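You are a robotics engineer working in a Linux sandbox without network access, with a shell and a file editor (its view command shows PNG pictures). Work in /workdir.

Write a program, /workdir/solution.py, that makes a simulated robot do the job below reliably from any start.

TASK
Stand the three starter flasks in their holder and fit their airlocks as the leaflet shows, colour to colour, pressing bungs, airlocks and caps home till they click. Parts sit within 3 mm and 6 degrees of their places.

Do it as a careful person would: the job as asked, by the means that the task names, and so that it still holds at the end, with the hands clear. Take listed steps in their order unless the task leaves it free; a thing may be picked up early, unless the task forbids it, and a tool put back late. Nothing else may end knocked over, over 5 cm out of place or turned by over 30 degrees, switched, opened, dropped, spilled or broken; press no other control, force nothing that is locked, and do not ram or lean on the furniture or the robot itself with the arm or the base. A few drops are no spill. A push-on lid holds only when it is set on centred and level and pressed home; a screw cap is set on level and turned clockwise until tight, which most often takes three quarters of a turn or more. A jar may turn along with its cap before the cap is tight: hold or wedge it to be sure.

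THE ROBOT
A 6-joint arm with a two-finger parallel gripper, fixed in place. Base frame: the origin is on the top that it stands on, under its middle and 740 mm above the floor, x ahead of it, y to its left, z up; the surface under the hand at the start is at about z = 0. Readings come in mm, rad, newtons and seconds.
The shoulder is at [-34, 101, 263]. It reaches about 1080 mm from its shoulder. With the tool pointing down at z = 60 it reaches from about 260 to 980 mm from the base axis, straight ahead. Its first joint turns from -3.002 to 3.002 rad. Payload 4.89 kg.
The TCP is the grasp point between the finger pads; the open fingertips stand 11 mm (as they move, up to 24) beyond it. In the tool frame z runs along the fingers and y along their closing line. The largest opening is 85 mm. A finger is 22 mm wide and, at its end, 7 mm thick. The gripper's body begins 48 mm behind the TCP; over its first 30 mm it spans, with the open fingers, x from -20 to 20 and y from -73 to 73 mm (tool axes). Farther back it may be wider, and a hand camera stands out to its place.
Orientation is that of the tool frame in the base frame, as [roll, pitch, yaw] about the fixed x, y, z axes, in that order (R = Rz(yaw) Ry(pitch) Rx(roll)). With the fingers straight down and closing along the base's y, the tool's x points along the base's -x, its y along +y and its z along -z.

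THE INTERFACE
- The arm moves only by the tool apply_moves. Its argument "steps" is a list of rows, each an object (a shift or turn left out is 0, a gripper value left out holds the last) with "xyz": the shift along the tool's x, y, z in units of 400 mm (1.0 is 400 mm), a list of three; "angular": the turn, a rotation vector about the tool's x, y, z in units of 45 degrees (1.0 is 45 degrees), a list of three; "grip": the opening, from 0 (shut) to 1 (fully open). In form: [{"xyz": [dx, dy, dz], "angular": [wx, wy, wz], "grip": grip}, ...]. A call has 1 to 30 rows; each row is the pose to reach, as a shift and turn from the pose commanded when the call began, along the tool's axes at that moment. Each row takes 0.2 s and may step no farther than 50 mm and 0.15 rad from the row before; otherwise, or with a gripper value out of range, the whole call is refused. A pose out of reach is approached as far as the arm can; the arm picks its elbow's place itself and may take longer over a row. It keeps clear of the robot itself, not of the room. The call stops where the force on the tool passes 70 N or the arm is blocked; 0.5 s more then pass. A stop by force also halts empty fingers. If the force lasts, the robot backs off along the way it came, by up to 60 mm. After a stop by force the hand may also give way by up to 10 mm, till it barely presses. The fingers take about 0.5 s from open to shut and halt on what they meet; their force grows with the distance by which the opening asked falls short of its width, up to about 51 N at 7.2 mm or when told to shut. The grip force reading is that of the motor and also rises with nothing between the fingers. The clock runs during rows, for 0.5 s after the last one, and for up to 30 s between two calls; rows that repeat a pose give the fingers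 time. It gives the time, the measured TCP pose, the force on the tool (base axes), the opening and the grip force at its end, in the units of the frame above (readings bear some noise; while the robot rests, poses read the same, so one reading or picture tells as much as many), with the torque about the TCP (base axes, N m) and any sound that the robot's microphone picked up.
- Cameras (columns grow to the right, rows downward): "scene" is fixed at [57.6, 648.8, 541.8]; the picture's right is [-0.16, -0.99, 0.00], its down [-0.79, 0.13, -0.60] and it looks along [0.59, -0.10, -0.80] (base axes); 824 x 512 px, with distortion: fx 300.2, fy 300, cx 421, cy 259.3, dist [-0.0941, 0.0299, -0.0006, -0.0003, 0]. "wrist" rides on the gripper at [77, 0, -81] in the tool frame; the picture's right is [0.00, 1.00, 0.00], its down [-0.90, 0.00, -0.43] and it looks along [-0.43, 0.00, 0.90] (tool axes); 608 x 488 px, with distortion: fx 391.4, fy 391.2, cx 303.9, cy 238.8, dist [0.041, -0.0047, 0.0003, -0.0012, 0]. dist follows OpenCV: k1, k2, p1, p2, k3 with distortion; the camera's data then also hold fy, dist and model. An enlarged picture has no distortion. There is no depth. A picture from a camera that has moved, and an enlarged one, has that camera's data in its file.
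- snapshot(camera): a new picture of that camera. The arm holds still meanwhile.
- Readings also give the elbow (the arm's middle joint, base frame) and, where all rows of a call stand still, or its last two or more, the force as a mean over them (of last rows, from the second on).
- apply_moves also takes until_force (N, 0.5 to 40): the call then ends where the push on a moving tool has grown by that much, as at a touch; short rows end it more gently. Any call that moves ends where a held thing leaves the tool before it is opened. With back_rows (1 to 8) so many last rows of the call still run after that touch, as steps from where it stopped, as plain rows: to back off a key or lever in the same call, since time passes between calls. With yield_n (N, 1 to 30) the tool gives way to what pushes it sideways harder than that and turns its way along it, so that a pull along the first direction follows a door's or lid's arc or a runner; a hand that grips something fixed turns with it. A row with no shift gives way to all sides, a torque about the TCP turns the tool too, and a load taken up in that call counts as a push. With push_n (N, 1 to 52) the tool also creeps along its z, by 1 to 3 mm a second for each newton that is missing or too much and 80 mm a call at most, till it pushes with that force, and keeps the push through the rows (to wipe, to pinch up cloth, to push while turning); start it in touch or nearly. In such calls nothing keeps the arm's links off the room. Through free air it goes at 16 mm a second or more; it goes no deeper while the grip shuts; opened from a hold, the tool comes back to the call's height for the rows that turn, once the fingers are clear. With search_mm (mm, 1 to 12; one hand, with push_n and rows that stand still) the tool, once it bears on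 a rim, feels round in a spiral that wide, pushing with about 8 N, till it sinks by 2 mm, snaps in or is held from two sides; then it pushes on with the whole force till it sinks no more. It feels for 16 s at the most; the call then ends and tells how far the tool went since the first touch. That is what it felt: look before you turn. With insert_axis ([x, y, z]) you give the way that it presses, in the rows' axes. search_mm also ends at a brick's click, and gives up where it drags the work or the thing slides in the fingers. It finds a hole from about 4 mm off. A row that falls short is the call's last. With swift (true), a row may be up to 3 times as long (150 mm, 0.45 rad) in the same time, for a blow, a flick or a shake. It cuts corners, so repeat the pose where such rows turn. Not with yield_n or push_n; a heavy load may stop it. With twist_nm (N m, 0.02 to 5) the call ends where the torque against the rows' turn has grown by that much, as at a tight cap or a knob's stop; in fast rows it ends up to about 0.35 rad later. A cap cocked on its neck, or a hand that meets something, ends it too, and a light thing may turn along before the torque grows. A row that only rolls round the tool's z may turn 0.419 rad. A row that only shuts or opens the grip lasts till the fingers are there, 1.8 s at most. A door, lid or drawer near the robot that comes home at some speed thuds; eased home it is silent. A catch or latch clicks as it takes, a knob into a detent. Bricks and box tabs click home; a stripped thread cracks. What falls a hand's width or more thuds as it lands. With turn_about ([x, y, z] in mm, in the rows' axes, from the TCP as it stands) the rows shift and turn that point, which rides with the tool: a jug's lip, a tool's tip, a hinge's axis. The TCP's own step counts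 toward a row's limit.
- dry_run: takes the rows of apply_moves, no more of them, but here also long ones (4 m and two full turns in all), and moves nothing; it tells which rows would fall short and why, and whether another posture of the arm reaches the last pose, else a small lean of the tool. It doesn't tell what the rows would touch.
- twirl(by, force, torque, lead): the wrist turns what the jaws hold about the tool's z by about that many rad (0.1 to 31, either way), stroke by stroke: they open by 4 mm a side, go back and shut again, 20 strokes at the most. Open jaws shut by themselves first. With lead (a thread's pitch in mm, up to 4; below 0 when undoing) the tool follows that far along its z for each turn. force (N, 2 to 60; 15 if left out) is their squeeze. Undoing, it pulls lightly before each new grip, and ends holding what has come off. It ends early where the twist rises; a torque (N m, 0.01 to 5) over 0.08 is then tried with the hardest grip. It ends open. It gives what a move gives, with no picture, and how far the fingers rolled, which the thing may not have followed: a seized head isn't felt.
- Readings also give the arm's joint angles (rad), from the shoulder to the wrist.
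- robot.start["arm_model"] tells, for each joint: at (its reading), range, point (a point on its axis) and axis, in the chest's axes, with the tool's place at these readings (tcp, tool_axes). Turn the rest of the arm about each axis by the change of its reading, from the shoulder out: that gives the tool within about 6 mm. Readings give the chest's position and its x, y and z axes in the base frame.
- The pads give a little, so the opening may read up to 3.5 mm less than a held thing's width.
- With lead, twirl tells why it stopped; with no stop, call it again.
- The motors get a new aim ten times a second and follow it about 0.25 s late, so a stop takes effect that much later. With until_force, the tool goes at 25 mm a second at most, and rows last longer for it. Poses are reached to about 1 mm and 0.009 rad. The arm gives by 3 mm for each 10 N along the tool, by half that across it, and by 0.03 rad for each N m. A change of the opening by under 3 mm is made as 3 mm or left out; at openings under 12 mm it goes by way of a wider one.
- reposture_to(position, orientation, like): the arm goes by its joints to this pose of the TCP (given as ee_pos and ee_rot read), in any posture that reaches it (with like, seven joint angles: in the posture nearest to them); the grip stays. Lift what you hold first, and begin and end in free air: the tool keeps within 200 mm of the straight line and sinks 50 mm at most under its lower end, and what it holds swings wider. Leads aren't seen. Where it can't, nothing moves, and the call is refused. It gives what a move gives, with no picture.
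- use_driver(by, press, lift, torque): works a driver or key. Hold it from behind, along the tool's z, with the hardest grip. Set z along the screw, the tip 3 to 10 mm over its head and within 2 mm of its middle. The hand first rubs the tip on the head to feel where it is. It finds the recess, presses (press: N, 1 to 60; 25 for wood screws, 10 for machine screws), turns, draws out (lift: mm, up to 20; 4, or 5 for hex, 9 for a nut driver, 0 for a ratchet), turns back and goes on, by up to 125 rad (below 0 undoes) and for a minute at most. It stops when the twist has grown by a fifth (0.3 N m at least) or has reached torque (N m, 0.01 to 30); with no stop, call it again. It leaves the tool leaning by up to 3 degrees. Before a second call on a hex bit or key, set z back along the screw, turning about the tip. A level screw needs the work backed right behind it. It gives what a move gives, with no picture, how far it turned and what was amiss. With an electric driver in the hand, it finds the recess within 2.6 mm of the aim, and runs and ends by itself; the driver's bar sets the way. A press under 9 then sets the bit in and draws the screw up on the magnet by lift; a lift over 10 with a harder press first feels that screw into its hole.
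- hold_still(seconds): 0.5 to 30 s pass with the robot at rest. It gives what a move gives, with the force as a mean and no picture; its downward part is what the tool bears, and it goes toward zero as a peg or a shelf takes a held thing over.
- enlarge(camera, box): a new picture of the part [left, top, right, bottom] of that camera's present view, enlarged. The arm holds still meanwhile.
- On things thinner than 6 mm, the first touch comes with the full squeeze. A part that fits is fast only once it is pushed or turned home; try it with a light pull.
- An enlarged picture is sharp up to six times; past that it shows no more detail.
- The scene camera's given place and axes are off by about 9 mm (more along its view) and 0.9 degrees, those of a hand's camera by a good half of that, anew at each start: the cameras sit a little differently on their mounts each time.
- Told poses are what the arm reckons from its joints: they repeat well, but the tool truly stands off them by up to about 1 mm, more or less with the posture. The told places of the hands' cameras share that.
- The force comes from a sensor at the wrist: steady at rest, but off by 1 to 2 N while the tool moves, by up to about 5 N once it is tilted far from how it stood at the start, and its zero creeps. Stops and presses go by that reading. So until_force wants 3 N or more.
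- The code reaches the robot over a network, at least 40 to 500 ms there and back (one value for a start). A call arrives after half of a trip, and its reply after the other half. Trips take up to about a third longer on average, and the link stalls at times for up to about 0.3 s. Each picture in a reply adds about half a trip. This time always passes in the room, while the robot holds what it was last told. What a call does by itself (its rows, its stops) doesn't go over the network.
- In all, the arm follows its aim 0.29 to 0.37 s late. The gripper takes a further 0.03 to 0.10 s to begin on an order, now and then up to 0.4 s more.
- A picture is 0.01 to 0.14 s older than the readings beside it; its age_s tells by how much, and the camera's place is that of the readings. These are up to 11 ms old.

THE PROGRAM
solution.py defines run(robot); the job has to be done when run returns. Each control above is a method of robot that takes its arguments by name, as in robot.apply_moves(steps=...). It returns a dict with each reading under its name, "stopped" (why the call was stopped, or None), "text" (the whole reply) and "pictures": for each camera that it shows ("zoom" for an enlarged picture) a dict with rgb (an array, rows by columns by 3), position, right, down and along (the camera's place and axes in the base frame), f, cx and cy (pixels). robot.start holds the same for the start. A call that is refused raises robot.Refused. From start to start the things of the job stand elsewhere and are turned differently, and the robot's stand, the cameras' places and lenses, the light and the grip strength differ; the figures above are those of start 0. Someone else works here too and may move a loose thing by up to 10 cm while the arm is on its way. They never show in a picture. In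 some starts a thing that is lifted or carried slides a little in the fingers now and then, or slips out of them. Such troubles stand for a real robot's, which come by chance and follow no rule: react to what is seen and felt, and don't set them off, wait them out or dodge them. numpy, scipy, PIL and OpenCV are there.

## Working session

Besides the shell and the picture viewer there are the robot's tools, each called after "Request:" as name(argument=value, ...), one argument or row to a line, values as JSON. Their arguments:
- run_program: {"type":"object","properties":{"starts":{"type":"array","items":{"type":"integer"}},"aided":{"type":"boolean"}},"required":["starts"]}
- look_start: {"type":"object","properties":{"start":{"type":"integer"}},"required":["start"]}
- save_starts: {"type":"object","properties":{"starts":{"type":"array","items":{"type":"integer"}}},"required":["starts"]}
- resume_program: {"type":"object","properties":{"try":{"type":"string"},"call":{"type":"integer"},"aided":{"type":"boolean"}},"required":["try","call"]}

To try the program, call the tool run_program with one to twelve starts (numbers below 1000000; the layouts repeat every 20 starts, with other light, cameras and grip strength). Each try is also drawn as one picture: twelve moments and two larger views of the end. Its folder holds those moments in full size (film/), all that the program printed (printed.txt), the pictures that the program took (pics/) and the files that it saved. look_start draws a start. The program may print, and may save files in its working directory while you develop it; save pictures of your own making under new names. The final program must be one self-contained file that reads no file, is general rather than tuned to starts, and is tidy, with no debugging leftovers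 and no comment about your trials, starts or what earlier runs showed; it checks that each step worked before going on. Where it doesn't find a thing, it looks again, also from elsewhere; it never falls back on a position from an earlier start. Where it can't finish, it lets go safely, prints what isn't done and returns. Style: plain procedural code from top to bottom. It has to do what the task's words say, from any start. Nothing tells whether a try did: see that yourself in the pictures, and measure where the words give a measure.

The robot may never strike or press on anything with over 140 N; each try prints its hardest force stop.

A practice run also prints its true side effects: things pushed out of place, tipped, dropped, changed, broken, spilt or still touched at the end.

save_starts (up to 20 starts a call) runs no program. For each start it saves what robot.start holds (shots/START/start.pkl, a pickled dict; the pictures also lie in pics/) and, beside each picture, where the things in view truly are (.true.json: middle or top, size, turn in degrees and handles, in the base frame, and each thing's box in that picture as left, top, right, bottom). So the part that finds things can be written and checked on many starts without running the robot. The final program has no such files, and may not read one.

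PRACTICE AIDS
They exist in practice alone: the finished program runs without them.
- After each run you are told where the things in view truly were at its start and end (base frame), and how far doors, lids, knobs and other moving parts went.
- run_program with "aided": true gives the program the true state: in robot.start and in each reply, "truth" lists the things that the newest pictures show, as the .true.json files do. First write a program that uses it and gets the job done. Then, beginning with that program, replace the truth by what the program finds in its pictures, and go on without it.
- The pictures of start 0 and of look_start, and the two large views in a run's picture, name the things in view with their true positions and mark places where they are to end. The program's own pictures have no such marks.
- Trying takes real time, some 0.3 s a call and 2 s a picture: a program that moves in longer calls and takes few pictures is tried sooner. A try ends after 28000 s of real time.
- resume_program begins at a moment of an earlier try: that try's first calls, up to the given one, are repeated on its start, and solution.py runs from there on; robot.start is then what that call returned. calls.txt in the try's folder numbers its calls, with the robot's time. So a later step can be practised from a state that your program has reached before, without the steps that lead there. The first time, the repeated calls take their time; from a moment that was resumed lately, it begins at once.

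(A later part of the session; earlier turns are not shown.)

Request:
run_program(
  starts=[140,141,143,144,146,148,152,153,154,155,156,157],
  aided=true,
)

```text
start 140: the program ran to its end; ended at 566 s after 351 calls; force stops 0; side effects: none; picture: runs/070_start140/film.png
truly, at the start (base frame, mm): red taped flask middle [356.0, 444.0, 70.0], turned -66.0 degrees; white airlock bell middle [352.0, 734.0, 21.0], turned -94.0 degrees; yellow taped flask middle [47.0, 235.0, 70.0], turned -85.0 degrees; white airlock bell middle [188.0, 726.0, 21.0], turned 113.0 degrees; blue taped flask middle [353.0, 239.0, 70.0], turned -109.0 degrees; white airlock bell middle [250.0, 835.0, 21.0], turned 175.0 degrees; red bung middle [305.0, 884.0, 16.0], turned -151.0 degrees; red banded airlock middle [27.0, 585.0, 17.0], turned -156.0 degrees; red dust cap middle [115.0, 711.0, 6.0], turned 88.0 degrees; yellow bung middle [124.0, 875.0, 16.0], turned -176.0 degrees; yellow banded airlock middle [66.0, 434.0, 17.0], turned -171.0 degrees; yellow dust cap middle [179.0, 781.0, 6.0], turned -75.0 degrees; blue bung middle [88.0, 615.0, 16.0], turned -131.0 degrees; blue banded airlock middle [195.0, 612.0, 25.0], turned -57.0 degrees; blue dust cap middle [190.0, 852.0, 6.0], turned 75.0 degrees
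truly, at the end (base frame, mm): red taped flask middle [191.0, 383.0, 76.0], turned -61.0 degrees; white airlock bell middle [191.0, 599.0, 185.0], turned 113.0 degrees; yellow taped flask middle [189.0, 494.0, 79.0], turned -30.0 degrees; white airlock bell middle [182.0, 501.0, 187.0], turned 99.0 degrees; blue taped flask middle [191.0, 598.0, 76.0], turned -58.0 degrees; white airlock bell middle [191.0, 383.0, 185.0], turned 170.0 degrees; red bung middle [191.0, 383.0, 142.0], turned 178.0 degrees; red banded airlock middle [191.0, 383.0, 177.0], turned 31.0 degrees; red dust cap middle [191.0, 383.0, 221.0], turned 63.0 degrees; yellow bung middle [186.0, 498.0, 144.0], turned 169.0 degrees; yellow banded airlock middle [184.0, 500.0, 179.0], turned -145.0 degrees; yellow dust cap middle [181.0, 502.0, 223.0], turned -82.0 degrees; blue bung middle [191.0, 598.0, 142.0], turned -137.0 degrees; blue banded airlock middle [191.0, 598.0, 177.0], turned -27.0 degrees; blue dust cap middle [191.0, 598.0, 221.0], turned 68.0 degrees
red bung: it slipped from the fingers
INJECTED ('bung', 'red') 146 [315.5 657.4 167.1] 0.0
red bung: the arm was stopped on its way (injected drop)
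bell: the fingers did not take it
INJECTED ('bell', 'blue') 249 [420.7 694.1  96.9] 0.0
bell: the arm was stopped on its way (injected drop)
END red tilt 0 [6.0, 146.0] centre in holder [ 0.1 -0.3 76. ] est [ 0.6 -0.8 76.3]
END yellow tilt 4 [5.0, 152.0] centre in holder [ 3.1  1.5 79. ] est [ 3.9  1.6 78.8]
END blue tilt 0 [6.0, 146.0] centre in holder [-0.9 -0.6 76. ] est [ 0.5 -0.4 76.3]
cpu 56
All three flasks stand in the holder with their airlocks fitted.

start 141: the program ran to its end; ended at 732 s after 406 calls; force stops 0; side effects: none; picture: runs/070_start141/film.png
truly, at the start (base frame, mm): red taped flask middle [1093.0, -148.0, 70.0], turned -129.0 degrees; white airlock bell middle [798.0, -151.0, 21.0], turned -102.0 degrees; yellow taped flask middle [945.0, -374.0, 70.0], turned -95.0 degrees; white airlock bell middle [573.0, -144.0, 21.0], turned -166.0 degrees; blue taped flask middle [771.0, -21.0, 70.0], turned 78.0 degrees; white airlock bell middle [709.0, -391.0, 21.0], turned 94.0 degrees; red bung middle [398.0, -164.0, 16.0], turned -30.0 degrees; red banded airlock middle [497.0, -213.0, 17.0], turned 162.0 degrees; red dust cap middle [397.0, -265.0, 6.0], turned 17.0 degrees; yellow bung middle [648.0, -366.0, 16.0], turned -7.0 degrees; yellow banded airlock middle [805.0, -349.0, 22.0], turned -48.0 degrees; yellow dust cap middle [654.0, -120.0, 6.0], turned 107.0 degrees; blue bung middle [547.0, -526.0, 16.0], turned -122.0 degrees; blue banded airlock middle [521.0, -318.0, 17.0], turned 95.0 degrees; blue dust cap middle [407.0, -347.0, 6.0], turned 23.0 degrees
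truly, at the end (base frame, mm): red taped flask middle [868.0, -257.0, 76.0], turned -81.0 degrees; white airlock bell middle [651.0, -258.0, 185.0], turned -82.0 degrees; yellow taped flask middle [757.0, -259.0, 78.0], turned 149.0 degrees; white airlock bell middle [752.0, -265.0, 187.0], turned 13.0 degrees; blue taped flask middle [651.0, -258.0, 76.0], turned 124.0 degrees; white airlock bell middle [869.0, -257.0, 185.0], turned 116.0 degrees; red bung middle [868.0, -257.0, 142.0], turned -7.0 degrees; red banded airlock middle [868.0, -257.0, 177.0], turned 114.0 degrees; red dust cap middle [868.0, -257.0, 221.0], turned 55.0 degrees; yellow bung middle [753.0, -263.0, 144.0], turned 0.0 degrees; yellow banded airlock middle [751.0, -265.0, 179.0], turned 98.0 degrees; yellow dust cap middle [749.0, -268.0, 223.0], turned 100.0 degrees; blue bung middle [651.0, -258.0, 142.0], turned -93.0 degrees; blue banded airlock middle [651.0, -258.0, 177.0], turned 128.0 degrees; blue dust cap middle [651.0, -258.0, 221.0], turned 44.0 degrees
INJECTED ('flask', 'blue') 66 [ 698.  -196.1  108.1] 0.0
blue flask: the arm was stopped on its way (injected drop)
blue bung: the fingers did not take it
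INJECTED ('bell', 'yellow') 262 [ 637.3 -202.6  193.7] 0.0
bell: the arm was stopped on its way (injected drop)
bell: the fingers did not take it
INJECTED ('cap', 'red') 343 [ 556.2 -342.1  131.3] 0.0
red cap: the arm was stopped on its way (injected drop)
END red tilt 0 [6.0, 146.0] centre in holder [ 0.6 -1.1 76. ] est [-0.2 -0.7 76. ]
END yellow tilt 4 [5.0, 152.0] centre in holder [ 3.6  1.1 78. ] est [ 3.5  1.6 78.2]
END blue tilt 0 [6.0, 146.0] centre in holder [ 1.6  0.2 76. ] est [ 1.1  0.1 75.7]
cpu 74
All three flasks stand in the holder with their airlocks fitted.

start 143: the program ran to its end; ended at 584 s after 344 calls; force stops 0; side effects: none; picture: runs/070_start143/film.png
truly, at the start (base frame, mm): red taped flask middle [320.0, 476.0, 70.0], turned -90.0 degrees; white airlock bell middle [321.0, 753.0, 21.0], turned 43.0 degrees; yellow taped flask middle [40.0, 406.0, 70.0], turned 128.0 degrees; white airlock bell middle [93.0, 698.0, 21.0], turned 109.0 degrees; blue taped flask middle [73.0, 221.0, 70.0], turned -52.0 degrees; white airlock bell middle [340.0, 708.0, 21.0], turned -31.0 degrees; red bung middle [132.0, 807.0, 16.0], turned -111.0 degrees; red banded airlock middle [-163.0, 856.0, 17.0], turned 125.0 degrees; red dust cap middle [81.0, 532.0, 6.0], turned 19.0 degrees; yellow bung middle [235.0, 811.0, 16.0], turned 20.0 degrees; yellow banded airlock middle [-14.0, 570.0, 17.0], turned 172.0 degrees; yellow dust cap middle [366.0, 625.0, 6.0], turned 26.0 degrees; blue bung middle [147.0, 721.0, 16.0], turned -104.0 degrees; blue banded airlock middle [191.0, 610.0, 25.0], turned -94.0 degrees; blue dust cap middle [108.0, 879.0, 6.0], turned 166.0 degrees
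truly, at the end (base frame, mm): red taped flask middle [193.0, 381.0, 76.0], turned -86.0 degrees; white airlock bell middle [186.0, 501.0, 187.0], turned 48.0 degrees; yellow taped flask middle [189.0, 494.0, 78.0], turned 126.0 degrees; blue taped flask middle [190.0, 598.0, 76.0], turned 13.0 degrees; white airlock bell middle [192.0, 598.0, 185.0], turned -17.0 degrees; red bung middle [193.0, 381.0, 142.0], turned -135.0 degrees; red banded airlock middle [193.0, 381.0, 177.0], turned -30.0 degrees; red dust cap middle [193.0, 381.0, 221.0], turned -20.0 degrees; yellow bung middle [186.0, 498.0, 144.0], turned 15.0 degrees; yellow banded airlock middle [185.0, 500.0, 179.0], turned -38.0 degrees; yellow dust cap middle [182.0, 503.0, 223.0], turned 33.0 degrees; blue bung middle [190.0, 598.0, 142.0], turned 143.0 degrees; blue banded airlock middle [190.0, 598.0, 177.0], turned -178.0 degrees; blue dust cap middle [190.0, 598.0, 221.0], turned 151.0 degrees
INJECTED ('airlock', 'blue') 28 [170.  548.9 293.6] 0.0
blue airlock: the arm was stopped on its way (injected drop)
INJECTED ('bung', 'blue') 109 [191.1 598.2 206.4] 0.0
blue bung: the arm was stopped on its way (injected drop)
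red cap: it did not go in
END red tilt 0 [6.0, 146.0] centre in holder [-0.5 -1.7 76. ] est [-0.6 -2.1 75.4]
END yellow tilt 4 [5.0, 152.0] centre in holder [ 4.5  2.3 78. ] est [ 4.   1.5 78.2]
END blue tilt 0 [6.0, 146.0] centre in holder [ 0.5  1.2 76. ] est [ 0.2  0.6 75.8]
cpu 61
All three flasks stand in the holder with their airlocks fitted.

start 144: the program ran to its end; ended at 672 s after 340 calls; force stops 0; side effects: none; picture: runs/070_start144/film.png
truly, at the start (base frame, mm): red taped flask middle [1006.0, -309.0, 70.0], turned -111.0 degrees; white airlock bell middle [372.0, -313.0, 21.0], turned -36.0 degrees; yellow taped flask middle [838.0, -378.0, 70.0], turned -21.0 degrees; white airlock bell middle [405.0, -500.0, 21.0], turned 10.0 degrees; blue taped flask middle [1009.0, -155.0, 70.0], turned -78.0 degrees; white airlock bell middle [573.0, -280.0, 21.0], turned -109.0 degrees; red bung middle [526.0, -82.0, 16.0], turned 104.0 degrees; red banded airlock middle [471.0, -206.0, 17.0], turned 95.0 degrees; red dust cap middle [479.0, -286.0, 6.0], turned 59.0 degrees; yellow bung middle [733.0, -380.0, 16.0], turned -132.0 degrees; yellow banded airlock middle [659.0, -248.0, 25.0], turned -127.0 degrees; yellow dust cap middle [635.0, -88.0, 6.0], turned 29.0 degrees; blue bung middle [724.0, -70.0, 16.0], turned -85.0 degrees; blue banded airlock middle [448.0, -367.0, 17.0], turned -107.0 degrees; blue dust cap middle [391.0, -573.0, 6.0], turned 86.0 degrees; airlock stand middle [455.0, -422.0, 18.0], turned -180.0 degrees
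truly, at the end (base frame, mm): red taped flask middle [869.0, -257.0, 76.0], turned -164.0 degrees; white airlock bell middle [654.0, -258.0, 185.0], turned 4.0 degrees; yellow taped flask middle [757.0, -259.0, 78.0], turned -30.0 degrees; white airlock bell middle [870.0, -256.0, 185.0], turned 59.0 degrees; blue taped flask middle [652.0, -258.0, 76.0], turned 167.0 degrees; white airlock bell middle [751.0, -266.0, 187.0], turned -132.0 degrees; red bung middle [869.0, -257.0, 142.0], turned -56.0 degrees; red banded airlock middle [869.0, -257.0, 177.0], turned 116.0 degrees; red dust cap middle [869.0, -257.0, 221.0], turned 81.0 degrees; yellow bung middle [753.0, -263.0, 144.0], turned -126.0 degrees; yellow banded airlock middle [751.0, -265.0, 179.0], turned 98.0 degrees; yellow dust cap middle [748.0, -267.0, 223.0], turned 14.0 degrees; blue bung middle [652.0, -258.0, 142.0], turned -103.0 degrees; blue banded airlock middle [652.0, -258.0, 177.0], turned 176.0 degrees; blue dust cap middle [652.0, -258.0, 221.0], turned 110.0 degrees
INJECTED ('bung', 'red') 96 [ 668.5 -163.9  104.6] 0.0
red bung: the arm was stopped on its way (injected drop)
INJECTED ('bell', 'blue') 261 [ 478.1 -332.3  111.8] 0.0
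bell: the arm was stopped on its way (injected drop)
END red tilt 0 [6.0, 146.0] centre in holder [-0.9 -1.2 76. ] est [-0.4  0.4 75.8]
END yellow tilt 5 [5.0, 152.0] centre in holder [ 3.1  1.  78. ] est [ 3.7  2.3 78.7]
END blue tilt 0 [6.0, 146.0] centre in holder [ 0.1  0.2 76. ] est [-0.   0.6 75.3]
cpu 56
All three flasks stand in the holder with their airlocks fitted.

start 146: the program ran to its end; ended at 656 s after 340 calls; force stops 0; side effects: none; picture: runs/070_start146/film.png
truly, at the start (base frame, mm): red taped flask middle [333.0, 206.0, 70.0], turned 11.0 degrees; white airlock bell middle [-22.0, 423.0, 21.0], turned -48.0 degrees; yellow taped flask middle [24.0, 334.0, 70.0], turned 62.0 degrees; white airlock bell middle [192.0, 873.0, 21.0], turned 149.0 degrees; blue taped flask middle [287.0, 358.0, 70.0], turned -100.0 degrees; white airlock bell middle [35.0, 720.0, 21.0], turned 130.0 degrees; red bung middle [204.0, 798.0, 16.0], turned -149.0 degrees; red banded airlock middle [125.0, 655.0, 26.0], turned -53.0 degrees; red dust cap middle [293.0, 503.0, 6.0], turned -152.0 degrees; yellow bung middle [327.0, 653.0, 16.0], turned 158.0 degrees; yellow banded airlock middle [30.0, 650.0, 17.0], turned 78.0 degrees; yellow dust cap middle [7.0, 558.0, 6.0], turned 113.0 degrees; blue bung middle [90.0, 796.0, 16.0], turned 156.0 degrees; blue banded airlock middle [-49.0, 657.0, 17.0], turned -154.0 degrees; blue dust cap middle [-98.0, 870.0, 6.0], turned 167.0 degrees
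truly, at the end (base frame, mm): red taped flask middle [143.0, 432.0, 76.0], turned 55.0 degrees; yellow taped flask middle [142.0, 544.0, 79.0], turned -10.0 degrees; white airlock bell middle [144.0, 647.0, 185.0], turned 163.0 degrees; blue taped flask middle [143.0, 648.0, 76.0], turned -81.0 degrees; white airlock bell middle [138.0, 552.0, 187.0], turned 82.0 degrees; red bung middle [143.0, 432.0, 142.0], turned -157.0 degrees; red banded airlock middle [143.0, 432.0, 177.0], turned -64.0 degrees; red dust cap middle [143.0, 432.0, 221.0], turned -139.0 degrees; yellow bung middle [139.0, 549.0, 144.0], turned -171.0 degrees; yellow banded airlock middle [138.0, 551.0, 179.0], turned -127.0 degrees; yellow dust cap middle [136.0, 554.0, 223.0], turned 120.0 degrees; blue bung middle [143.0, 648.0, 142.0], turned 149.0 degrees; blue banded airlock middle [143.0, 648.0, 177.0], turned -16.0 degrees; blue dust cap middle [143.0, 648.0, 221.0], turned 144.0 degrees
INJECTED ('airlock', 'red') 28 [321.4 647.9  86.6] 0.0
red airlock: the arm was stopped on its way (injected drop)
INJECTED ('bung', 'yellow') 116 [207.1 601.5 158.7] 0.0
yellow bung: the arm was stopped on its way (injected drop)
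INJECTED ('bell', 'blue') 223 [187.6 830.1 161.2] 0.0
bell: the arm was stopped on its way (injected drop)
red cap: the fingers did not take it
END red tilt 0 [6.0, 146.0] centre in holder [ 0.1 -0.2 76. ] est [-0.7 -0.1 75.9]
END yellow tilt 5 [4.0, 153.0] centre in holder [ 4.1  1.  79. ] est [ 3.5  0.7 78.2]
END blue tilt 0 [6.0, 146.0] centre in holder [ 0.1  0.1 76. ] est [-0.6 -0.1 75.7]
cpu 70
All three flasks stand in the holder with their airlocks fitted.

start 148: the program ran to its end; ended at 523 s after 333 calls; force stops 0; side effects: none; picture: runs/070_start148/film.png
truly, at the start (base frame, mm): red taped flask middle [380.0, 250.0, 70.0], turned 128.0 degrees; white airlock bell middle [459.0, 624.0, 21.0], turned -138.0 degrees; yellow taped flask middle [367.0, 503.0, 70.0], turned -70.0 degrees; white airlock bell middle [254.0, 796.0, 21.0], turned -71.0 degrees; blue taped flask middle [162.0, 291.0, 70.0], turned 110.0 degrees; white airlock bell middle [156.0, 526.0, 21.0], turned -86.0 degrees; red bung middle [140.0, 661.0, 16.0], turned 129.0 degrees; red dust cap middle [62.0, 650.0, 6.0], turned 88.0 degrees; yellow bung middle [469.0, 899.0, 16.0], turned 46.0 degrees; yellow banded airlock middle [161.0, 779.0, 17.0], turned 161.0 degrees; yellow dust cap middle [413.0, 823.0, 6.0], turned -69.0 degrees; blue bung middle [83.0, 494.0, 16.0], turned -35.0 degrees; blue banded airlock middle [422.0, 728.0, 17.0], turned -93.0 degrees; blue dust cap middle [376.0, 642.0, 6.0], turned 82.0 degrees; long dip tube middle [306.0, -108.0, 128.0], turned 90.0 degrees
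truly, at the end (base frame, mm): red taped flask middle [244.0, 432.0, 76.0], turned 155.0 degrees; white airlock bell middle [244.0, 649.0, 185.0], turned -118.0 degrees; yellow taped flask middle [242.0, 544.0, 78.0], turned -54.0 degrees; white airlock bell middle [236.0, 551.0, 187.0], turned -85.0 degrees; blue taped flask middle [243.0, 648.0, 76.0], turned 32.0 degrees; white airlock bell middle [244.0, 433.0, 185.0], turned -153.0 degrees; red bung middle [244.0, 432.0, 142.0], turned 106.0 degrees; red banded airlock middle [244.0, 432.0, 177.0], turned 16.0 degrees; red dust cap middle [244.0, 432.0, 221.0], turned 50.0 degrees; yellow bung middle [239.0, 548.0, 144.0], turned 118.0 degrees; yellow banded airlock middle [237.0, 550.0, 179.0], turned -23.0 degrees; yellow dust cap middle [235.0, 553.0, 223.0], turned -69.0 degrees; blue bung middle [243.0, 648.0, 142.0], turned -42.0 degrees; blue banded airlock middle [243.0, 648.0, 177.0], turned 4.0 degrees; blue dust cap middle [243.0, 648.0, 221.0], turned 90.0 degrees
INJECTED ('airlock', 'red') 177 [-13.4 754.  251.2] 0.0
red airlock: the arm was stopped on its way (injected drop)
INJECTED ('bell', 'yellow') 240 [247.  751.  160.9] 0.0
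bell: the arm was stopped on its way (injected drop)
END red tilt 0 [6.0, 146.0] centre in holder [ 1.4  0.8 76. ] est [-0.6 -1.4 75.8]
END yellow tilt 4 [5.0, 152.0] centre in holder [ 5.4  3.  78. ] est [ 4.   1.5 77.8]
END blue tilt 0 [6.0, 146.0] centre in holder [ 1.4  2.3 76. ] est [-0.2  0.1 76. ]
cpu 48
All three flasks stand in the holder with their airlocks fitted.

start 152: the program ran to its end; ended at 654 s after 364 calls; force stops 0; side effects: none; picture: runs/070_start152/film.png
truly, at the start (base frame, mm): red taped flask middle [379.0, -129.0, 70.0], turned -18.0 degrees; white airlock bell middle [247.0, -755.0, 21.0], turned 67.0 degrees; yellow taped flask middle [389.0, -364.0, 70.0], turned -9.0 degrees; white airlock bell middle [555.0, -692.0, 21.0], turned 112.0 degrees; blue taped flask middle [109.0, -275.0, 70.0], turned 76.0 degrees; white airlock bell middle [360.0, -470.0, 21.0], turned 0.0 degrees; red bung middle [501.0, -645.0, 16.0], turned 103.0 degrees; red banded airlock middle [215.0, -705.0, 17.0], turned -89.0 degrees; red dust cap middle [374.0, -264.0, 6.0], turned -159.0 degrees; yellow bung middle [218.0, -599.0, 16.0], turned -172.0 degrees; yellow banded airlock middle [414.0, -496.0, 17.0], turned -34.0 degrees; yellow dust cap middle [298.0, -605.0, 6.0], turned -103.0 degrees; blue bung middle [93.0, -720.0, 16.0], turned 92.0 degrees; blue banded airlock middle [327.0, -710.0, 17.0], turned -108.0 degrees; blue dust cap middle [113.0, -420.0, 6.0], turned 2.0 degrees; airlock leaflet middle [592.0, -291.0, 133.0], turned -88.0 degrees
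truly, at the end (base frame, mm): red taped flask middle [256.0, -233.0, 76.0], turned -14.0 degrees; white airlock bell middle [264.0, -352.0, 187.0], turned -47.0 degrees; yellow taped flask middle [258.0, -344.0, 78.0], turned -32.0 degrees; white airlock bell middle [258.0, -448.0, 185.0], turned 75.0 degrees; blue taped flask middle [257.0, -449.0, 76.0], turned 123.0 degrees; white airlock bell middle [257.0, -233.0, 185.0], turned -12.0 degrees; red bung middle [256.0, -233.0, 142.0], turned 118.0 degrees; red banded airlock middle [256.0, -233.0, 177.0], turned -16.0 degrees; red dust cap middle [256.0, -233.0, 221.0], turned -159.0 degrees; yellow bung middle [261.0, -348.0, 144.0], turned -165.0 degrees; yellow banded airlock middle [262.0, -351.0, 179.0], turned -33.0 degrees; yellow dust cap middle [264.0, -354.0, 223.0], turned -140.0 degrees; blue bung middle [257.0, -449.0, 142.0], turned 98.0 degrees; blue banded airlock middle [257.0, -449.0, 177.0], turned -113.0 degrees; blue dust cap middle [257.0, -449.0, 221.0], turned 40.0 degrees; airlock leaflet middle [592.0, -291.0, 133.0], turned -88.0 degrees
INJECTED ('bung', 'blue') 84 [ 229.9 -528.8  154.4] 0.0
blue bung: the arm was stopped on its way (injected drop)
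INJECTED ('airlock', 'yellow') 171 [ 377.1 -358.8  224.3] 0.0
yellow airlock: the arm was stopped on its way (injected drop)
INJECTED ('bell', 'yellow') 245 [ 221.1 -649.6  265.9] 0.0
bell: the arm was stopped on its way (injected drop)
END red tilt 0 [6.0, 146.0] centre in holder [ 0.9 -1.4 76. ] est [-0.1 -1.1 76.3]
END yellow tilt 4 [4.0, 153.0] centre in holder [ 3.9  0.7 78. ] est [ 3.5  0.7 78.9]
END blue tilt 0 [6.0, 146.0] centre in holder [ 0.9 -0.2 76. ] est [ 0.  -0.1 75.9]
cpu 61
All three flasks stand in the holder with their airlocks fitted.

start 153: the program ran to its end; ended at 588 s after 369 calls; force stops 0; side effects: none; picture: runs/070_start153/film.png
truly, at the start (base frame, mm): red taped flask middle [454.0, -373.0, 70.0], turned 126.0 degrees; white airlock bell middle [853.0, -164.0, 21.0], turned 16.0 degrees; yellow taped flask middle [347.0, -58.0, 70.0], turned 53.0 degrees; white airlock bell middle [583.0, -59.0, 21.0], turned -167.0 degrees; blue taped flask middle [249.0, -245.0, 70.0], turned -23.0 degrees; white airlock bell middle [861.0, -274.0, 21.0], turned 100.0 degrees; red bung middle [680.0, -389.0, 16.0], turned 139.0 degrees; red banded airlock middle [658.0, -45.0, 17.0], turned -41.0 degrees; red dust cap middle [663.0, -299.0, 6.0], turned -72.0 degrees; yellow bung middle [824.0, -409.0, 16.0], turned 103.0 degrees; yellow banded airlock middle [691.0, -133.0, 17.0], turned 74.0 degrees; yellow dust cap middle [779.0, -340.0, 6.0], turned 35.0 degrees; blue bung middle [728.0, -211.0, 16.0], turned -170.0 degrees; blue banded airlock middle [806.0, -90.0, 17.0], turned 172.0 degrees; blue dust cap middle [841.0, 59.0, 6.0], turned -59.0 degrees; airlock leaflet middle [487.0, 129.0, 133.0],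 turned -4.0 degrees
truly, at the end (base frame, mm): red taped flask middle [380.0, -194.0, 76.0], turned 131.0 degrees; white airlock bell middle [499.0, -184.0, 187.0], turned -7.0 degrees; yellow taped flask middle [493.0, -191.0, 78.0], turned 126.0 degrees; white airlock bell middle [381.0, -195.0, 185.0], turned 90.0 degrees; blue taped flask middle [597.0, -193.0, 76.0], turned -59.0 degrees; white airlock bell middle [597.0, -192.0, 185.0], turned 76.0 degrees; red bung middle [380.0, -194.0, 142.0], turned 105.0 degrees; red banded airlock middle [380.0, -194.0, 177.0], turned -132.0 degrees; red dust cap middle [380.0, -194.0, 221.0], turned -43.0 degrees; yellow bung middle [497.0, -187.0, 144.0], turned 98.0 degrees; yellow banded airlock middle [499.0, -185.0, 179.0], turned -94.0 degrees; yellow dust cap middle [779.0, -340.0, 6.0], turned 35.0 degrees; blue bung middle [597.0, -193.0, 142.0], turned -178.0 degrees; blue banded airlock middle [597.0, -193.0, 177.0], turned -13.0 degrees; blue dust cap middle [597.0, -193.0, 221.0], turned -36.0 degrees
yellow bung: the fingers did not take it
INJECTED ('bung', 'yellow') 122 [ 687.5 -343.5  118.7] 0.0
yellow bung: the arm was stopped on its way (injected drop)
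INJECTED ('airlock', 'blue') 173 [761.6 -85.9 168.3] 0.0
blue airlock: the arm was stopped on its way (injected drop)
INJECTED ('bell', 'blue') 232 [ 763.1 -249.2  178.6] 0.0
bell: the arm was stopped on its way (injected drop)
bell: it is not to be seen in its place
bell: there is no room to take it
bell: there is no room to take it
bell: there is no room to take it
bell: there is no room to take it
bell: there is no room to take it
END red tilt 0 [6.0, 146.0] centre in holder [-1.3 -2.1 76. ] est [-2.2 -2.5 75.7]
END yellow tilt 4 [5.0, 152.0] centre in holder [ 3.7  1.  78. ] est [ 3.   0.9 78.4]
END blue tilt 0 [6.0, 146.0] centre in holder [-0.3 -0.8 76. ] est [-0.8 -1.1 75.6]
cpu 62
Not done: yellow bell, yellow cap

start 154: the program ran to its end; ended at 605 s after 350 calls; force stops 0; side effects: none; picture: runs/070_start154/film.png
truly, at the start (base frame, mm): red taped flask middle [280.0, 293.0, 70.0], turned -144.0 degrees; white airlock bell middle [39.0, 632.0, 21.0], turned -114.0 degrees; yellow taped flask middle [10.0, 472.0, 70.0], turned 58.0 degrees; white airlock bell middle [17.0, 562.0, 21.0], turned -154.0 degrees; blue taped flask middle [126.0, 236.0, 70.0], turned 70.0 degrees; white airlock bell middle [279.0, 775.0, 21.0], turned -34.0 degrees; red bung middle [75.0, 934.0, 16.0], turned -167.0 degrees; red banded airlock middle [164.0, 646.0, 25.0], turned -125.0 degrees; red dust cap middle [111.0, 787.0, 6.0], turned 4.0 degrees; yellow bung middle [191.0, 808.0, 16.0], turned -64.0 degrees; yellow banded airlock middle [324.0, 659.0, 17.0], turned 38.0 degrees; yellow dust cap middle [-148.0, 853.0, 6.0], turned 8.0 degrees; blue bung middle [163.0, 914.0, 16.0], turned -62.0 degrees; blue banded airlock middle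 [32.0, 766.0, 17.0], turned -172.0 degrees; blue dust cap middle [375.0, 812.0, 6.0], turned -44.0 degrees
truly, at the end (base frame, mm): red taped flask middle [145.0, 431.0, 76.0], turned -117.0 degrees; white airlock bell middle [137.0, 551.0, 187.0], turned -119.0 degrees; yellow taped flask middle [141.0, 543.0, 78.0], turned 59.0 degrees; white airlock bell middle [145.0, 431.0, 185.0], turned 16.0 degrees; blue taped flask middle [143.0, 648.0, 76.0], turned 147.0 degrees; white airlock bell middle [144.0, 647.0, 185.0], turned -26.0 degrees; red bung middle [145.0, 431.0, 142.0], turned -83.0 degrees; red banded airlock middle [145.0, 431.0, 177.0], turned -86.0 degrees; red dust cap middle [145.0, 431.0, 221.0], turned 36.0 degrees; yellow bung middle [138.0, 547.0, 144.0], turned -62.0 degrees; yellow banded airlock middle [136.0, 549.0, 179.0], turned -15.0 degrees; yellow dust cap middle [134.0, 552.0, 223.0], turned -14.0 degrees; blue bung middle [143.0, 648.0, 142.0], turned -97.0 degrees; blue banded airlock middle [143.0, 648.0, 177.0], turned -40.0 degrees; blue dust cap middle [143.0, 648.0, 221.0], turned -29.0 degrees
INJECTED ('bung', 'blue') 97 [151.8 686.  164.4] 0.0
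blue bung: the arm was stopped on its way (injected drop)
INJECTED ('bell', 'red') 243 [ 24.4 453.7 265.4] 0.0
bell: the arm was stopped on its way (injected drop)
INJECTED ('cap', 'yellow') 305 [-80.7 828.5 129.1] 0.0
yellow cap: the arm was stopped on its way (injected drop)
END red tilt 0 [6.0, 146.0] centre in holder [-1.1 -1.3 76. ] est [-1.6 -1.9 76.1]
END yellow tilt 4 [5.0, 152.0] centre in holder [ 2.9  2.6 78. ] est [ 3.4  1.7 77.6]
END blue tilt 0 [6.0, 146.0] centre in holder [-0.1  0.6 76. ] est [-1.  -0.4 75.8]
cpu 62
All three flasks stand in the holder with their airlocks fitted.

start 155: the program ran to its end; ended at 615 s after 326 calls; force stops 0; side effects: none; picture: runs/070_start155/film.png
truly, at the start (base frame, mm): red taped flask middle [447.0, 385.0, 70.0], turned -64.0 degrees; white airlock bell middle [138.0, 962.0, 21.0], turned 99.0 degrees; yellow taped flask middle [118.0, 437.0, 70.0], turned 105.0 degrees; white airlock bell middle [333.0, 545.0, 21.0], turned -144.0 degrees; blue taped flask middle [267.0, 169.0, 70.0], turned 116.0 degrees; white airlock bell middle [105.0, 707.0, 21.0], turned -54.0 degrees; red bung middle [185.0, 845.0, 16.0], turned -90.0 degrees; red banded airlock middle [-33.0, 869.0, 17.0], turned -174.0 degrees; red dust cap middle [109.0, 623.0, 6.0], turned -146.0 degrees; yellow bung middle [318.0, 917.0, 16.0], turned 63.0 degrees; yellow banded airlock middle [231.0, 630.0, 25.0], turned 110.0 degrees; yellow dust cap middle [164.0, 778.0, 6.0], turned -161.0 degrees; blue bung middle [124.0, 539.0, 16.0], turned 143.0 degrees; blue banded airlock middle [352.0, 779.0, 17.0], turned 113.0 degrees; blue dust cap middle [446.0, 836.0, 6.0], turned -22.0 degrees; airlock leaflet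 middle [-76.0, 520.0, 133.0], turned 86.0 degrees
truly, at the end (base frame, mm): red taped flask middle [244.0, 431.0, 76.0], turned -43.0 degrees; white airlock bell middle [234.0, 549.0, 187.0], turned 9.0 degrees; yellow taped flask middle [241.0, 543.0, 78.0], turned 104.0 degrees; white airlock bell middle [241.0, 649.0, 185.0], turned -133.0 degrees; blue taped flask middle [243.0, 648.0, 76.0], turned -127.0 degrees; white airlock bell middle [244.0, 432.0, 185.0], turned -77.0 degrees; red bung middle [244.0, 431.0, 142.0], turned -117.0 degrees; red banded airlock middle [244.0, 431.0, 177.0], turned 99.0 degrees; red dust cap middle [244.0, 431.0, 221.0], turned 169.0 degrees; yellow bung middle [237.0, 547.0, 144.0], turned 108.0 degrees; yellow banded airlock middle [235.0, 549.0, 179.0], turned -67.0 degrees; yellow dust cap middle [233.0, 551.0, 223.0], turned -161.0 degrees; blue bung middle [243.0, 648.0, 142.0], turned 136.0 degrees; blue banded airlock middle [243.0, 648.0, 177.0], turned -12.0 degrees; blue dust cap middle [243.0, 648.0, 221.0], turned 31.0 degrees
INJECTED ('airlock', 'red') 192 [ 33.9 861.8 194.9] 0.0
red airlock: the arm was stopped on its way (injected drop)
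INJECTED ('bell', 'red') 249 [103.2 644.2 197.4] 0.0
bell: the arm was stopped on its way (injected drop)
END red tilt 0 [6.0, 146.0] centre in holder [-0.9 -1.6 76. ] est [-0.4 -0.7 75.7]
END yellow tilt 4 [4.0, 153.0] centre in holder [ 3.1  1.5 78. ] est [ 3.3  1.5 78.5]
END blue tilt 0 [6.0, 146.0] centre in holder [ 0.1 -0.3 76. ] est [-0.4  0.7 75.8]
cpu 57
All three flasks stand in the holder with their airlocks fitted.

start 156: the program ran to its end; ended at 294 s after 176 calls; force stops 0; side effects: none; picture: runs/070_start156/film.png
truly, at the start (base frame, mm): red taped flask middle [373.0, 252.0, 70.0], turned -106.0 degrees; white airlock bell middle [109.0, 917.0, 21.0], turned 95.0 degrees; yellow taped flask middle [49.0, 553.0, 70.0], turned 83.0 degrees; white airlock bell middle [16.0, 691.0, 21.0], turned -10.0 degrees; blue taped flask middle [52.0, 396.0, 70.0], turned -71.0 degrees; white airlock bell middle [262.0, 860.0, 21.0], turned -73.0 degrees; red bung middle [71.0, 651.0, 16.0], turned 25.0 degrees; red banded airlock middle [114.0, 837.0, 17.0], turned -87.0 degrees; red dust cap middle [310.0, 620.0, 6.0], turned 147.0 degrees; yellow bung middle [132.0, 778.0, 16.0], turned -10.0 degrees; yellow banded airlock middle [70.0, 717.0, 17.0], turned 92.0 degrees; yellow dust cap middle [297.0, 743.0, 6.0], turned -147.0 degrees; blue bung middle [410.0, 943.0, 16.0], turned -180.0 degrees; blue banded airlock middle [237.0, 807.0, 17.0], turned 125.0 degrees; blue dust cap middle [103.0, 873.0, 6.0], turned -86.0 degrees; long dip tube middle [256.0, -108.0, 128.0], turned 90.0 degrees
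truly, at the end (base frame, mm): red taped flask middle [193.0, 432.0, 76.0], turned -71.0 degrees; white airlock bell middle [109.0, 917.0, 21.0], turned 95.0 degrees; yellow taped flask middle [191.0, 543.0, 79.0], turned 60.0 degrees; white airlock bell middle [373.0, 500.0, 21.0], turned -43.0 degrees; blue taped flask middle [194.0, 648.0, 76.0], turned -81.0 degrees; white airlock bell middle [262.0, 860.0, 21.0], turned -73.0 degrees; red bung middle [71.0, 651.0, 16.0], turned 25.0 degrees; red banded airlock middle [114.0, 837.0, 17.0], turned -87.0 degrees; red dust cap middle [310.0, 620.0, 6.0], turned 147.0 degrees; yellow bung middle [435.0, 176.0, 17.0], turned -14.0 degrees; yellow banded airlock middle [22.0, 715.0, 17.0], turned -176.0 degrees; yellow dust cap middle [297.0, 743.0, 6.0], turned -147.0 degrees; blue bung middle [194.0, 648.0, 142.0], turned -81.0 degrees; blue banded airlock middle [237.0, 807.0, 17.0], turned 125.0 degrees; blue dust cap middle [103.0, 873.0, 6.0], turned -86.0 degrees
INJECTED ('flask', 'blue') 28 [170.7 541.6  87. ] 0.0
blue flask: the arm was stopped on its way (injected drop)
INJECTED ('bung', 'yellow') 115 [145.5 630.7 182.1] 0.0
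yellow bung: the arm was stopped on its way (injected drop)
yellow bung: there is no room to take it
yellow bung: there is no room to put it down
yellow bung: there is no room to put it down
yellow bung: there is no room to put it down
yellow bung: there is no room to put it down
yellow bung: there is no room to put it down
yellow bung: there is no room to put it down
yellow bung: there is no room to put it down
yellow bung: there is no room to put it down
END red tilt 0 [6.0, 146.0] centre in holder [-1.  -0.3 76. ] est [ 0.2  0.7 76. ]
END yellow tilt 5 [4.0, 154.0] centre in holder [ 2.   1.7 79. ] est [ 4.   2.4 78.6]
END blue tilt 0 [6.0, 146.0] centre in holder [-1.  -1.4 76. ] est [ 1.  -0.1 76. ]
cpu 42
Not done: red bung, yellow bung, red airlock, yellow airlock, blue airlock, red bell, yellow bell, blue bell, red cap, yellow cap, blue cap

start 157: the program ran to its end; ended at 1269 s after 626 calls; force stops 0; side effects: none; picture: runs/070_start157/film.png
truly, at the start (base frame, mm): red taped flask middle [-6.0, 394.0, 70.0], turned 9.0 degrees; white airlock bell middle [337.0, 773.0, 21.0], turned -2.0 degrees; yellow taped flask middle [129.0, 314.0, 70.0], turned 72.0 degrees; white airlock bell middle [174.0, 932.0, 21.0], turned -174.0 degrees; blue taped flask middle [-34.0, 225.0, 70.0], turned 94.0 degrees; white airlock bell middle [229.0, 754.0, 21.0], turned 131.0 degrees; red bung middle [169.0, 875.0, 16.0], turned 176.0 degrees; red banded airlock middle [58.0, 655.0, 17.0], turned 155.0 degrees; red dust cap middle [-22.0, 587.0, 6.0], turned -170.0 degrees; yellow bung middle [121.0, 803.0, 16.0], turned -29.0 degrees; yellow banded airlock middle [-41.0, 717.0, 17.0], turned 71.0 degrees; yellow dust cap middle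 [385.0, 655.0, 6.0], turned 56.0 degrees; blue bung middle [232.0, 452.0, 16.0], turned -45.0 degrees; blue banded airlock middle [-11.0, 496.0, 17.0], turned -22.0 degrees; blue dust cap middle [-200.0, 897.0, 6.0], turned 19.0 degrees; airlock leaflet middle [-191.0, 540.0, 133.0], turned 90.0 degrees
truly, at the end (base frame, mm): red taped flask middle [144.0, 432.0, 76.0], turned -16.0 degrees; white airlock bell middle [143.0, 647.0, 185.0], turned 1.0 degrees; yellow taped flask middle [142.0, 544.0, 78.0], turned 59.0 degrees; white airlock bell middle [174.0, 932.0, 21.0], turned -174.0 degrees; blue taped flask middle [143.0, 647.0, 76.0], turned 9.0 degrees; white airlock bell middle [144.0, 430.0, 185.0], turned 117.0 degrees; red bung middle [144.0, 432.0, 142.0], turned 161.0 degrees; red banded airlock middle [144.0, 432.0, 177.0], turned 64.0 degrees; red dust cap middle [327.0, 420.0, 6.0], turned -46.0 degrees; yellow bung middle [139.0, 548.0, 144.0], turned -38.0 degrees; yellow banded airlock middle [-62.0, 757.0, 48.0], turned 153.0 degrees; yellow dust cap middle [385.0, 655.0, 6.0], turned 56.0 degrees; blue bung middle [143.0, 647.0, 142.0], turned -52.0 degrees; blue banded airlock middle [143.0, 647.0, 177.0], turned -6.0 degrees; blue dust cap middle [143.0, 647.0, 221.0], turned 79.0 degrees
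INJECTED ('flask', 'yellow') 48 [144.6 404.3  81.3] 0.0
yellow flask: the arm was stopped on its way (injected drop)
INJECTED ('airlock', 'yellow') 201 [  6.1 704.4 282.7] 0.0
yellow airlock: the arm was stopped on its way (injected drop)
yellow airlock: it was not found
yellow airlock: it was not found
yellow airlock: it was not found
yellow airlock: it was not found
yellow airlock: it was not found
yellow airlock: it was not found
yellow airlock: it was not found
yellow airlock: it was not found
yellow airlock: it was not found
INJECTED ('cap', 'red') 435 [ 41.5 550.6 177.1] 0.0
red cap: the arm was stopped on its way (injected drop)
red cap: it did not go in
red cap: it did not go in
red cap: it did not go in
red cap: it did not go in
red cap: it did not go in
red cap: it did not go in
END red tilt 0 [6.0, 146.0] centre in holder [ 0.1 -0.4 76. ] est [-0.9 -1.  76.6]
END yellow tilt 4 [4.0, 153.0] centre in holder [ 4.1  1.6 78. ] est [ 3.3  0.8 78.7]
END blue tilt 0 [6.0, 146.0] centre in holder [-0.9  0.6 76. ] est [-0.8  0.4 76.1]
cpu 103
Not done: yellow airlock, yellow bell, red cap, yellow cap
```

```bash
cd /workdir; grep -v '^    ' runs/070_start153/full.txt | sed -n '/== fit bell yellow/,$p' | cut -c1-230 | head -30; echo; grep -v '^    ' runs/070_start156/full.txt | sed -n '/INJECTED (.bung/,$p' | cut -c1-230 | head -50;  echo; grep -v '^    ' runs/070_start157/full.txt | sed -n '/INJECTED (.cap/,$p' | cut -c1-230 | head -40
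```

```text
== fit bell yellow call 254 t 421.1 cpu 50
  plan bell: lean -0 lowest 33 cost 0+0 open 39.5 away [-0. -0. 70.]
  look 256: moved 0 [bell est [ 851.8 -163.2   21. ] tilt 0.0 err [-1.2  0.8  0. ] true tilt 0 z [0.0, 42.0]]
  load 262: shift [0.7 0.3 0.4] turn [-0.1  0.1  0. ] [bell est [ 501.  -184.6  262.4] tilt 4.7 err [-0.   0.4  0.4] true tilt 5 z [240.0, 285.0]] [yellow airlock est [ 498.4 -184.8  179. ] tilt 4.7 err [-0.6  0.2 -0. ] true tilt 
  RECOVER bell 269 [ 504.2 -177.9  323. ] 40.0
  SEARCH bell 269
  plan: none for bell
  plan: none for bell
  plan: none for bell
  RECOVER bell 291 [1035.4  103.3  143.3] 40.0
  SEARCH bell 291
  plan: none for bell
  plan: none for bell
  plan: none for bell
  RECOVER bell 297 [1028.    44.8  176.2] 40.0
  SEARCH bell 297
  plan: none for bell
  plan: none for bell
  plan: none for bell
  RECOVER bell 305 [1020.5   54.6  153.8] 40.0
  SEARCH bell 305
  plan: none for bell
  plan: none for bell
  plan: none for bell
  RECOVER bell 311 [1017.5   55.   153.7] 40.0
  SEARCH bell 311
  plan: none for bell
  plan: none for bell
  plan: none for bell
  RECOVER bell 317 [1052.    58.5  189.5] 40.0

INJECTED ('bung', 'yellow') 115 [145.5 630.7 182.1] 0.0
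  RECOVER yellow bung 115 [144.9 631.7 228.4] 0.0
  SEARCH yellow bung 116
  plan: none for yellow bung
  plan: none for yellow bung
  plan bell: lean -0 lowest 33 cost 0+0 open 39.5 away [ 0. -0. 70.]
== aside bell red call 134 t 217.8 cpu 36
  plan bell: lean -0 lowest 33 cost 0+0 open 39.5 away [ 0. -0. 70.]
  look 136: moved 99 [bell est [ 16.5 696.7  21. ] tilt 180.0 err [16.5 11.7 -0. ] true tilt 0 z [0.0, 42.0]]
  plan: none for bell
  RECOVER yellow bung 136 [ 15.  693.5 127.2] 39.9
  SEARCH yellow bung 136
  plan: none for yellow bung
  plan: none for yellow bung
  plan bell: lean -135 lowest 12 cost 65+63 open 39.5 away [-12.8 -47.8  49.5]
== aside bell red call 140 t 229.1 cpu 37
  plan bell: lean -135 lowest 12 cost 65+63 open 39.5 away [-12.8 -47.8  49.5]
  SEARCH bell 142
  look 148: moved 99 [bell est [ -0.3 685.5  21. ] tilt 0.0 err [-0.3  0.5 -0. ] true tilt 0 z [0.0, 42.0]]
  plan bell: lean -0 lowest 33 cost 0+0 open 39.5 away [ 0.  0. 70.]
  look 150: moved 0 [bell est [ -0.5 685.1  21. ] tilt 0.0 err [-0.5  0.1 -0. ] true tilt 0 z [0.0, 42.0]]
  load 156: shift [ 0.5  0.1 -0.5] turn [-0.1 -0.   0. ] [bell est [371.9 501.8  67.5] tilt 0.2 err [-0.1  0.8  0.5] true tilt 0 z [46.0, 88.0]] [red flask est [192.1 431.8  76. ] tilt 0.5 err [-0.9 -0.2 -0. ] true tilt 0 z [6.0, 
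  look 161: moved 0 [bell est [372.2 501.   21. ] tilt 0.0 err [-0.8  1.   0. ] true tilt 0 z [0.0, 42.0]]
  done [bell est [372.1 500.6  21. ] tilt 0.0 err [-0.9  0.6  0. ] true tilt 0 z [0.0, 42.0]]
  plan: none for yellow bung
  plan: none for yellow bung
  plan yellow bung: lean -180 lowest 0 cost 70+76 open 50 away [30.5 15.  61.2]
== aside yellow bung yellow call 163 t 263.5 cpu 40
  plan yellow bung: lean -180 lowest 0 cost 70+76 open 50 away [30.5 15.  61.2]
  look 165: moved 0 [yellow bung est [-52.4 737.   16.5] tilt 71.1 err [ 0.6  2.  -0.5] true tilt 72 z [-12.0, 46.0]]
  load 171: shift [ 5.6 -1.9 -5.9] turn [ -0.2 -18.    0.2] [yellow bung est [439.2 178.4  68.7] tilt 71.1 err [ 5.2 -1.6  4.7] true tilt 71 z [40.0, 88.0]] [yellow flask est [190.4 544.   78.6] tilt 4.8 err [-0.6  1.  -0.4] true 
  RECOVER yellow bung 171 [441.  178.3  79.3] 23.4
== aside yellow bung yellow call 171 t 283.6 cpu 42
  RECOVER yellow bung 171 [441.  178.3  79.3] 23.4
== aside yellow bung yellow call 171 t 283.6 cpu 42
  RECOVER yellow bung 171 [441.  178.3  79.3] 23.4
== aside yellow bung yellow call 171 t 283.6 cpu 42
  RECOVER yellow bung 171 [441.  178.3  79.3] 23.4
== aside yellow bung yellow call 171 t 283.6 cpu 42
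  RECOVER yellow bung 171 [441.  178.3  79.3] 23.4
== aside yellow bung yellow call 171 t 283.6 cpu 42
  RECOVER yellow bung 171 [441.  178.3  79.3] 23.4
== aside yellow bung yellow call 171 t 283.6 cpu 42
  RECOVER yellow bung 171 [441.  178.3  79.3] 23.4
== aside yellow bung yellow call 171 t 283.6 cpu 42
  RECOVER yellow bung 171 [441.  178.3  79.3] 23.4
END red tilt 0 [6.0, 146.0] centre in holder [-1.  -0.3 76. ] est [ 0.2  0.7 76. ]
END yellow tilt 5 [4.0, 154.0] centre in holder [ 2.   1.7 79. ] est [ 4.   2.4 78.6]
END blue tilt 0 [6.0, 146.0] centre in holder [-1.  -1.4 76. ] est [ 1.  -0.1 76. ]
cpu 42

INJECTED ('cap', 'red') 435 [ 41.5 550.6 177.1] 0.0
  RECOVER red cap 435 [ 41.5 550.5 203. ] 0.0
  SEARCH red cap 436
  plan: none for red cap
  plan: none for red cap
  plan red cap: lean 135 lowest -15 cost 65+36 open 59 away [ 18.9 -45.7  49.5]
== aside red cap red call 442 t 903.4 cpu 92
  plan red cap: lean 135 lowest -15 cost 65+36 open 59 away [ 18.9 -45.7  49.5]
  look 444: moved 0 [red cap est [-32.  603.6   6. ] tilt 180.0 err [-0.  -0.4  0. ] true tilt 180 z [0.0, 12.0]]
  load 450: shift [ 0.6 -0.   0.5] turn [0. 0. 0.] [red cap est [325.1 341.4  64.2] tilt 90.3 err [1.1 0.4 0.2] true tilt 90 z [40.0, 89.0]] [red airlock est [144.1 431.5 177.2] tilt 0.1 err [ 0.1 -0.5  0.2] true tilt 0 z [130.0, 
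  SEARCH red cap 455
  look 461: moved 99 [red cap est [303.5 325.5   6. ] tilt 180.0 err [ 0.5 -0.5  0. ] true tilt 180 z [0.0, 12.0]]
  done [red cap est [303.4 325.4   6. ] tilt 180.0 err [ 0.4 -0.6  0. ] true tilt 180 z [0.0, 12.0]]
  plan: none for red cap
  plan: none for red cap
  plan red cap: lean 120 lowest -15 cost 61+42 open 59 away [ 58.6 -15.7  35. ]
== aside red cap red call 463 t 946.4 cpu 95
  plan red cap: lean 120 lowest -15 cost 61+42 open 59 away [ 58.6 -15.7  35. ]
  look 465: moved 0 [red cap est [304.4 325.1   6. ] tilt 180.0 err [ 1.4 -0.9  0. ] true tilt 180 z [0.0, 12.0]]
  load 471: shift [ 0.7 -0.1  0.8] turn [0. 0. 0.] [red cap est [384.2 240.   65.2] tilt 89.8 err [1.2 0.  0.2] true tilt 89 z [38.0, 92.0]] [red airlock est [144.1 431.5 177.2] tilt 0.1 err [ 0.1 -0.5  0.2] true tilt 0 z [130.0, 
  look 476: moved 99 [red cap est [389.5 229.1  20.2] tilt 90.0 err [ 0.5 -0.9 -0.8] true tilt 90 z [-3.0, 44.0]]
  done [red cap est [389.5 229.   20.2] tilt 90.0 err [ 0.5 -1.  -0.8] true tilt 90 z [-3.0, 44.0]]
  plan red cap: lean -65 lowest 1.5 cost 37+36 open 59 away [-36.9   3.1  59.4]
== fit red cap red call 478 t 976.0 cpu 96
  plan red cap: lean -65 lowest 1.5 cost 37+36 open 59 away [-36.9   3.1  59.4]
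  look 480: moved 99 [red cap est [388.5 229.8  20.2] tilt 90.0 err [-0.5 -0.2 -0.8] true tilt 90 z [-3.0, 44.0]]
  plan red cap: lean 36 lowest 1.5 cost 9+17 open 59 away [49.2 28.1 41.1]
  look 482: moved 0 [red cap est [390.3 230.1  20.2] tilt 90.0 err [ 1.3  0.1 -0.8] true tilt 90 z [-3.0, 44.0]]
  load 488: shift [-0.1 -0.1  2.6] turn [ 0.2  0.  -0.1] [red cap est [142.1 431.9 263.2] tilt 0.4 err [-0.9 -0.1  0.2] true tilt 180 z [257.0, 269.0]] [red airlock est [145.3 431.2 177.3] tilt 0.1 err [ 1.3 -0.8  0.3] true tilt 0
  RECOVER red cap 501 [158.7 429.2 252.3] 40.0
== fit red cap red call 502 t 1030.8 cpu 97
  load 504: shift [-0.3 -0.   0.4] turn [ 0.1  0.1 -0.1] [red cap est [145.5 430.9 267.2] tilt 0.3 err [-1.5 -0.1 -0.8] true tilt 180 z [262.0, 274.0]] [red airlock est [145.2 431.2 177.4] tilt 0.1 err [ 1.2 -0.8  0.4] true tilt 0
  RECOVER red cap 517 [158.5 428.7 252.3] 40.0
== fit red cap red call 518 t 1059.4 cpu 97
  load 520: shift [ 0.  -0.  -0.2] turn [ 0.1  0.  -0.1] [red cap est [146.  430.8 267.6] tilt 0.2 err [-1.  -0.2 -0.4] true tilt 180 z [262.0, 274.0]] [red airlock est [145.3 431.1 177.5] tilt 0.1 err [ 1.3 -0.9  0.5] true tilt 0
  RECOVER red cap 533 [155.9 431.6 252.1] 39.6
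== aside red cap red call 534 t 1088.2 cpu 97
  load 536: shift [-0.3 -0.1  0.4] turn [ 0.2 -0.  -0.1] [red cap est [323.8 439.2  51.6] tilt 0.1 err [-2.2  0.2 -0.4] true tilt 180 z [46.0, 58.0]] [red airlock est [145.3 431.1 177.5] tilt 0.1 err [ 1.3 -0.9  0.5] true tilt 0 z
  look 541: moved 0 [red cap est [325.4 438.7   6. ] tilt 0.0 err [-0.6 -0.3  0. ] true tilt 180 z [0.0, 12.0]]
  done [red cap est [325.6 438.8   6. ] tilt 180.0 err [-0.4 -0.2  0. ] true tilt 180 z [0.0, 12.0]]
```

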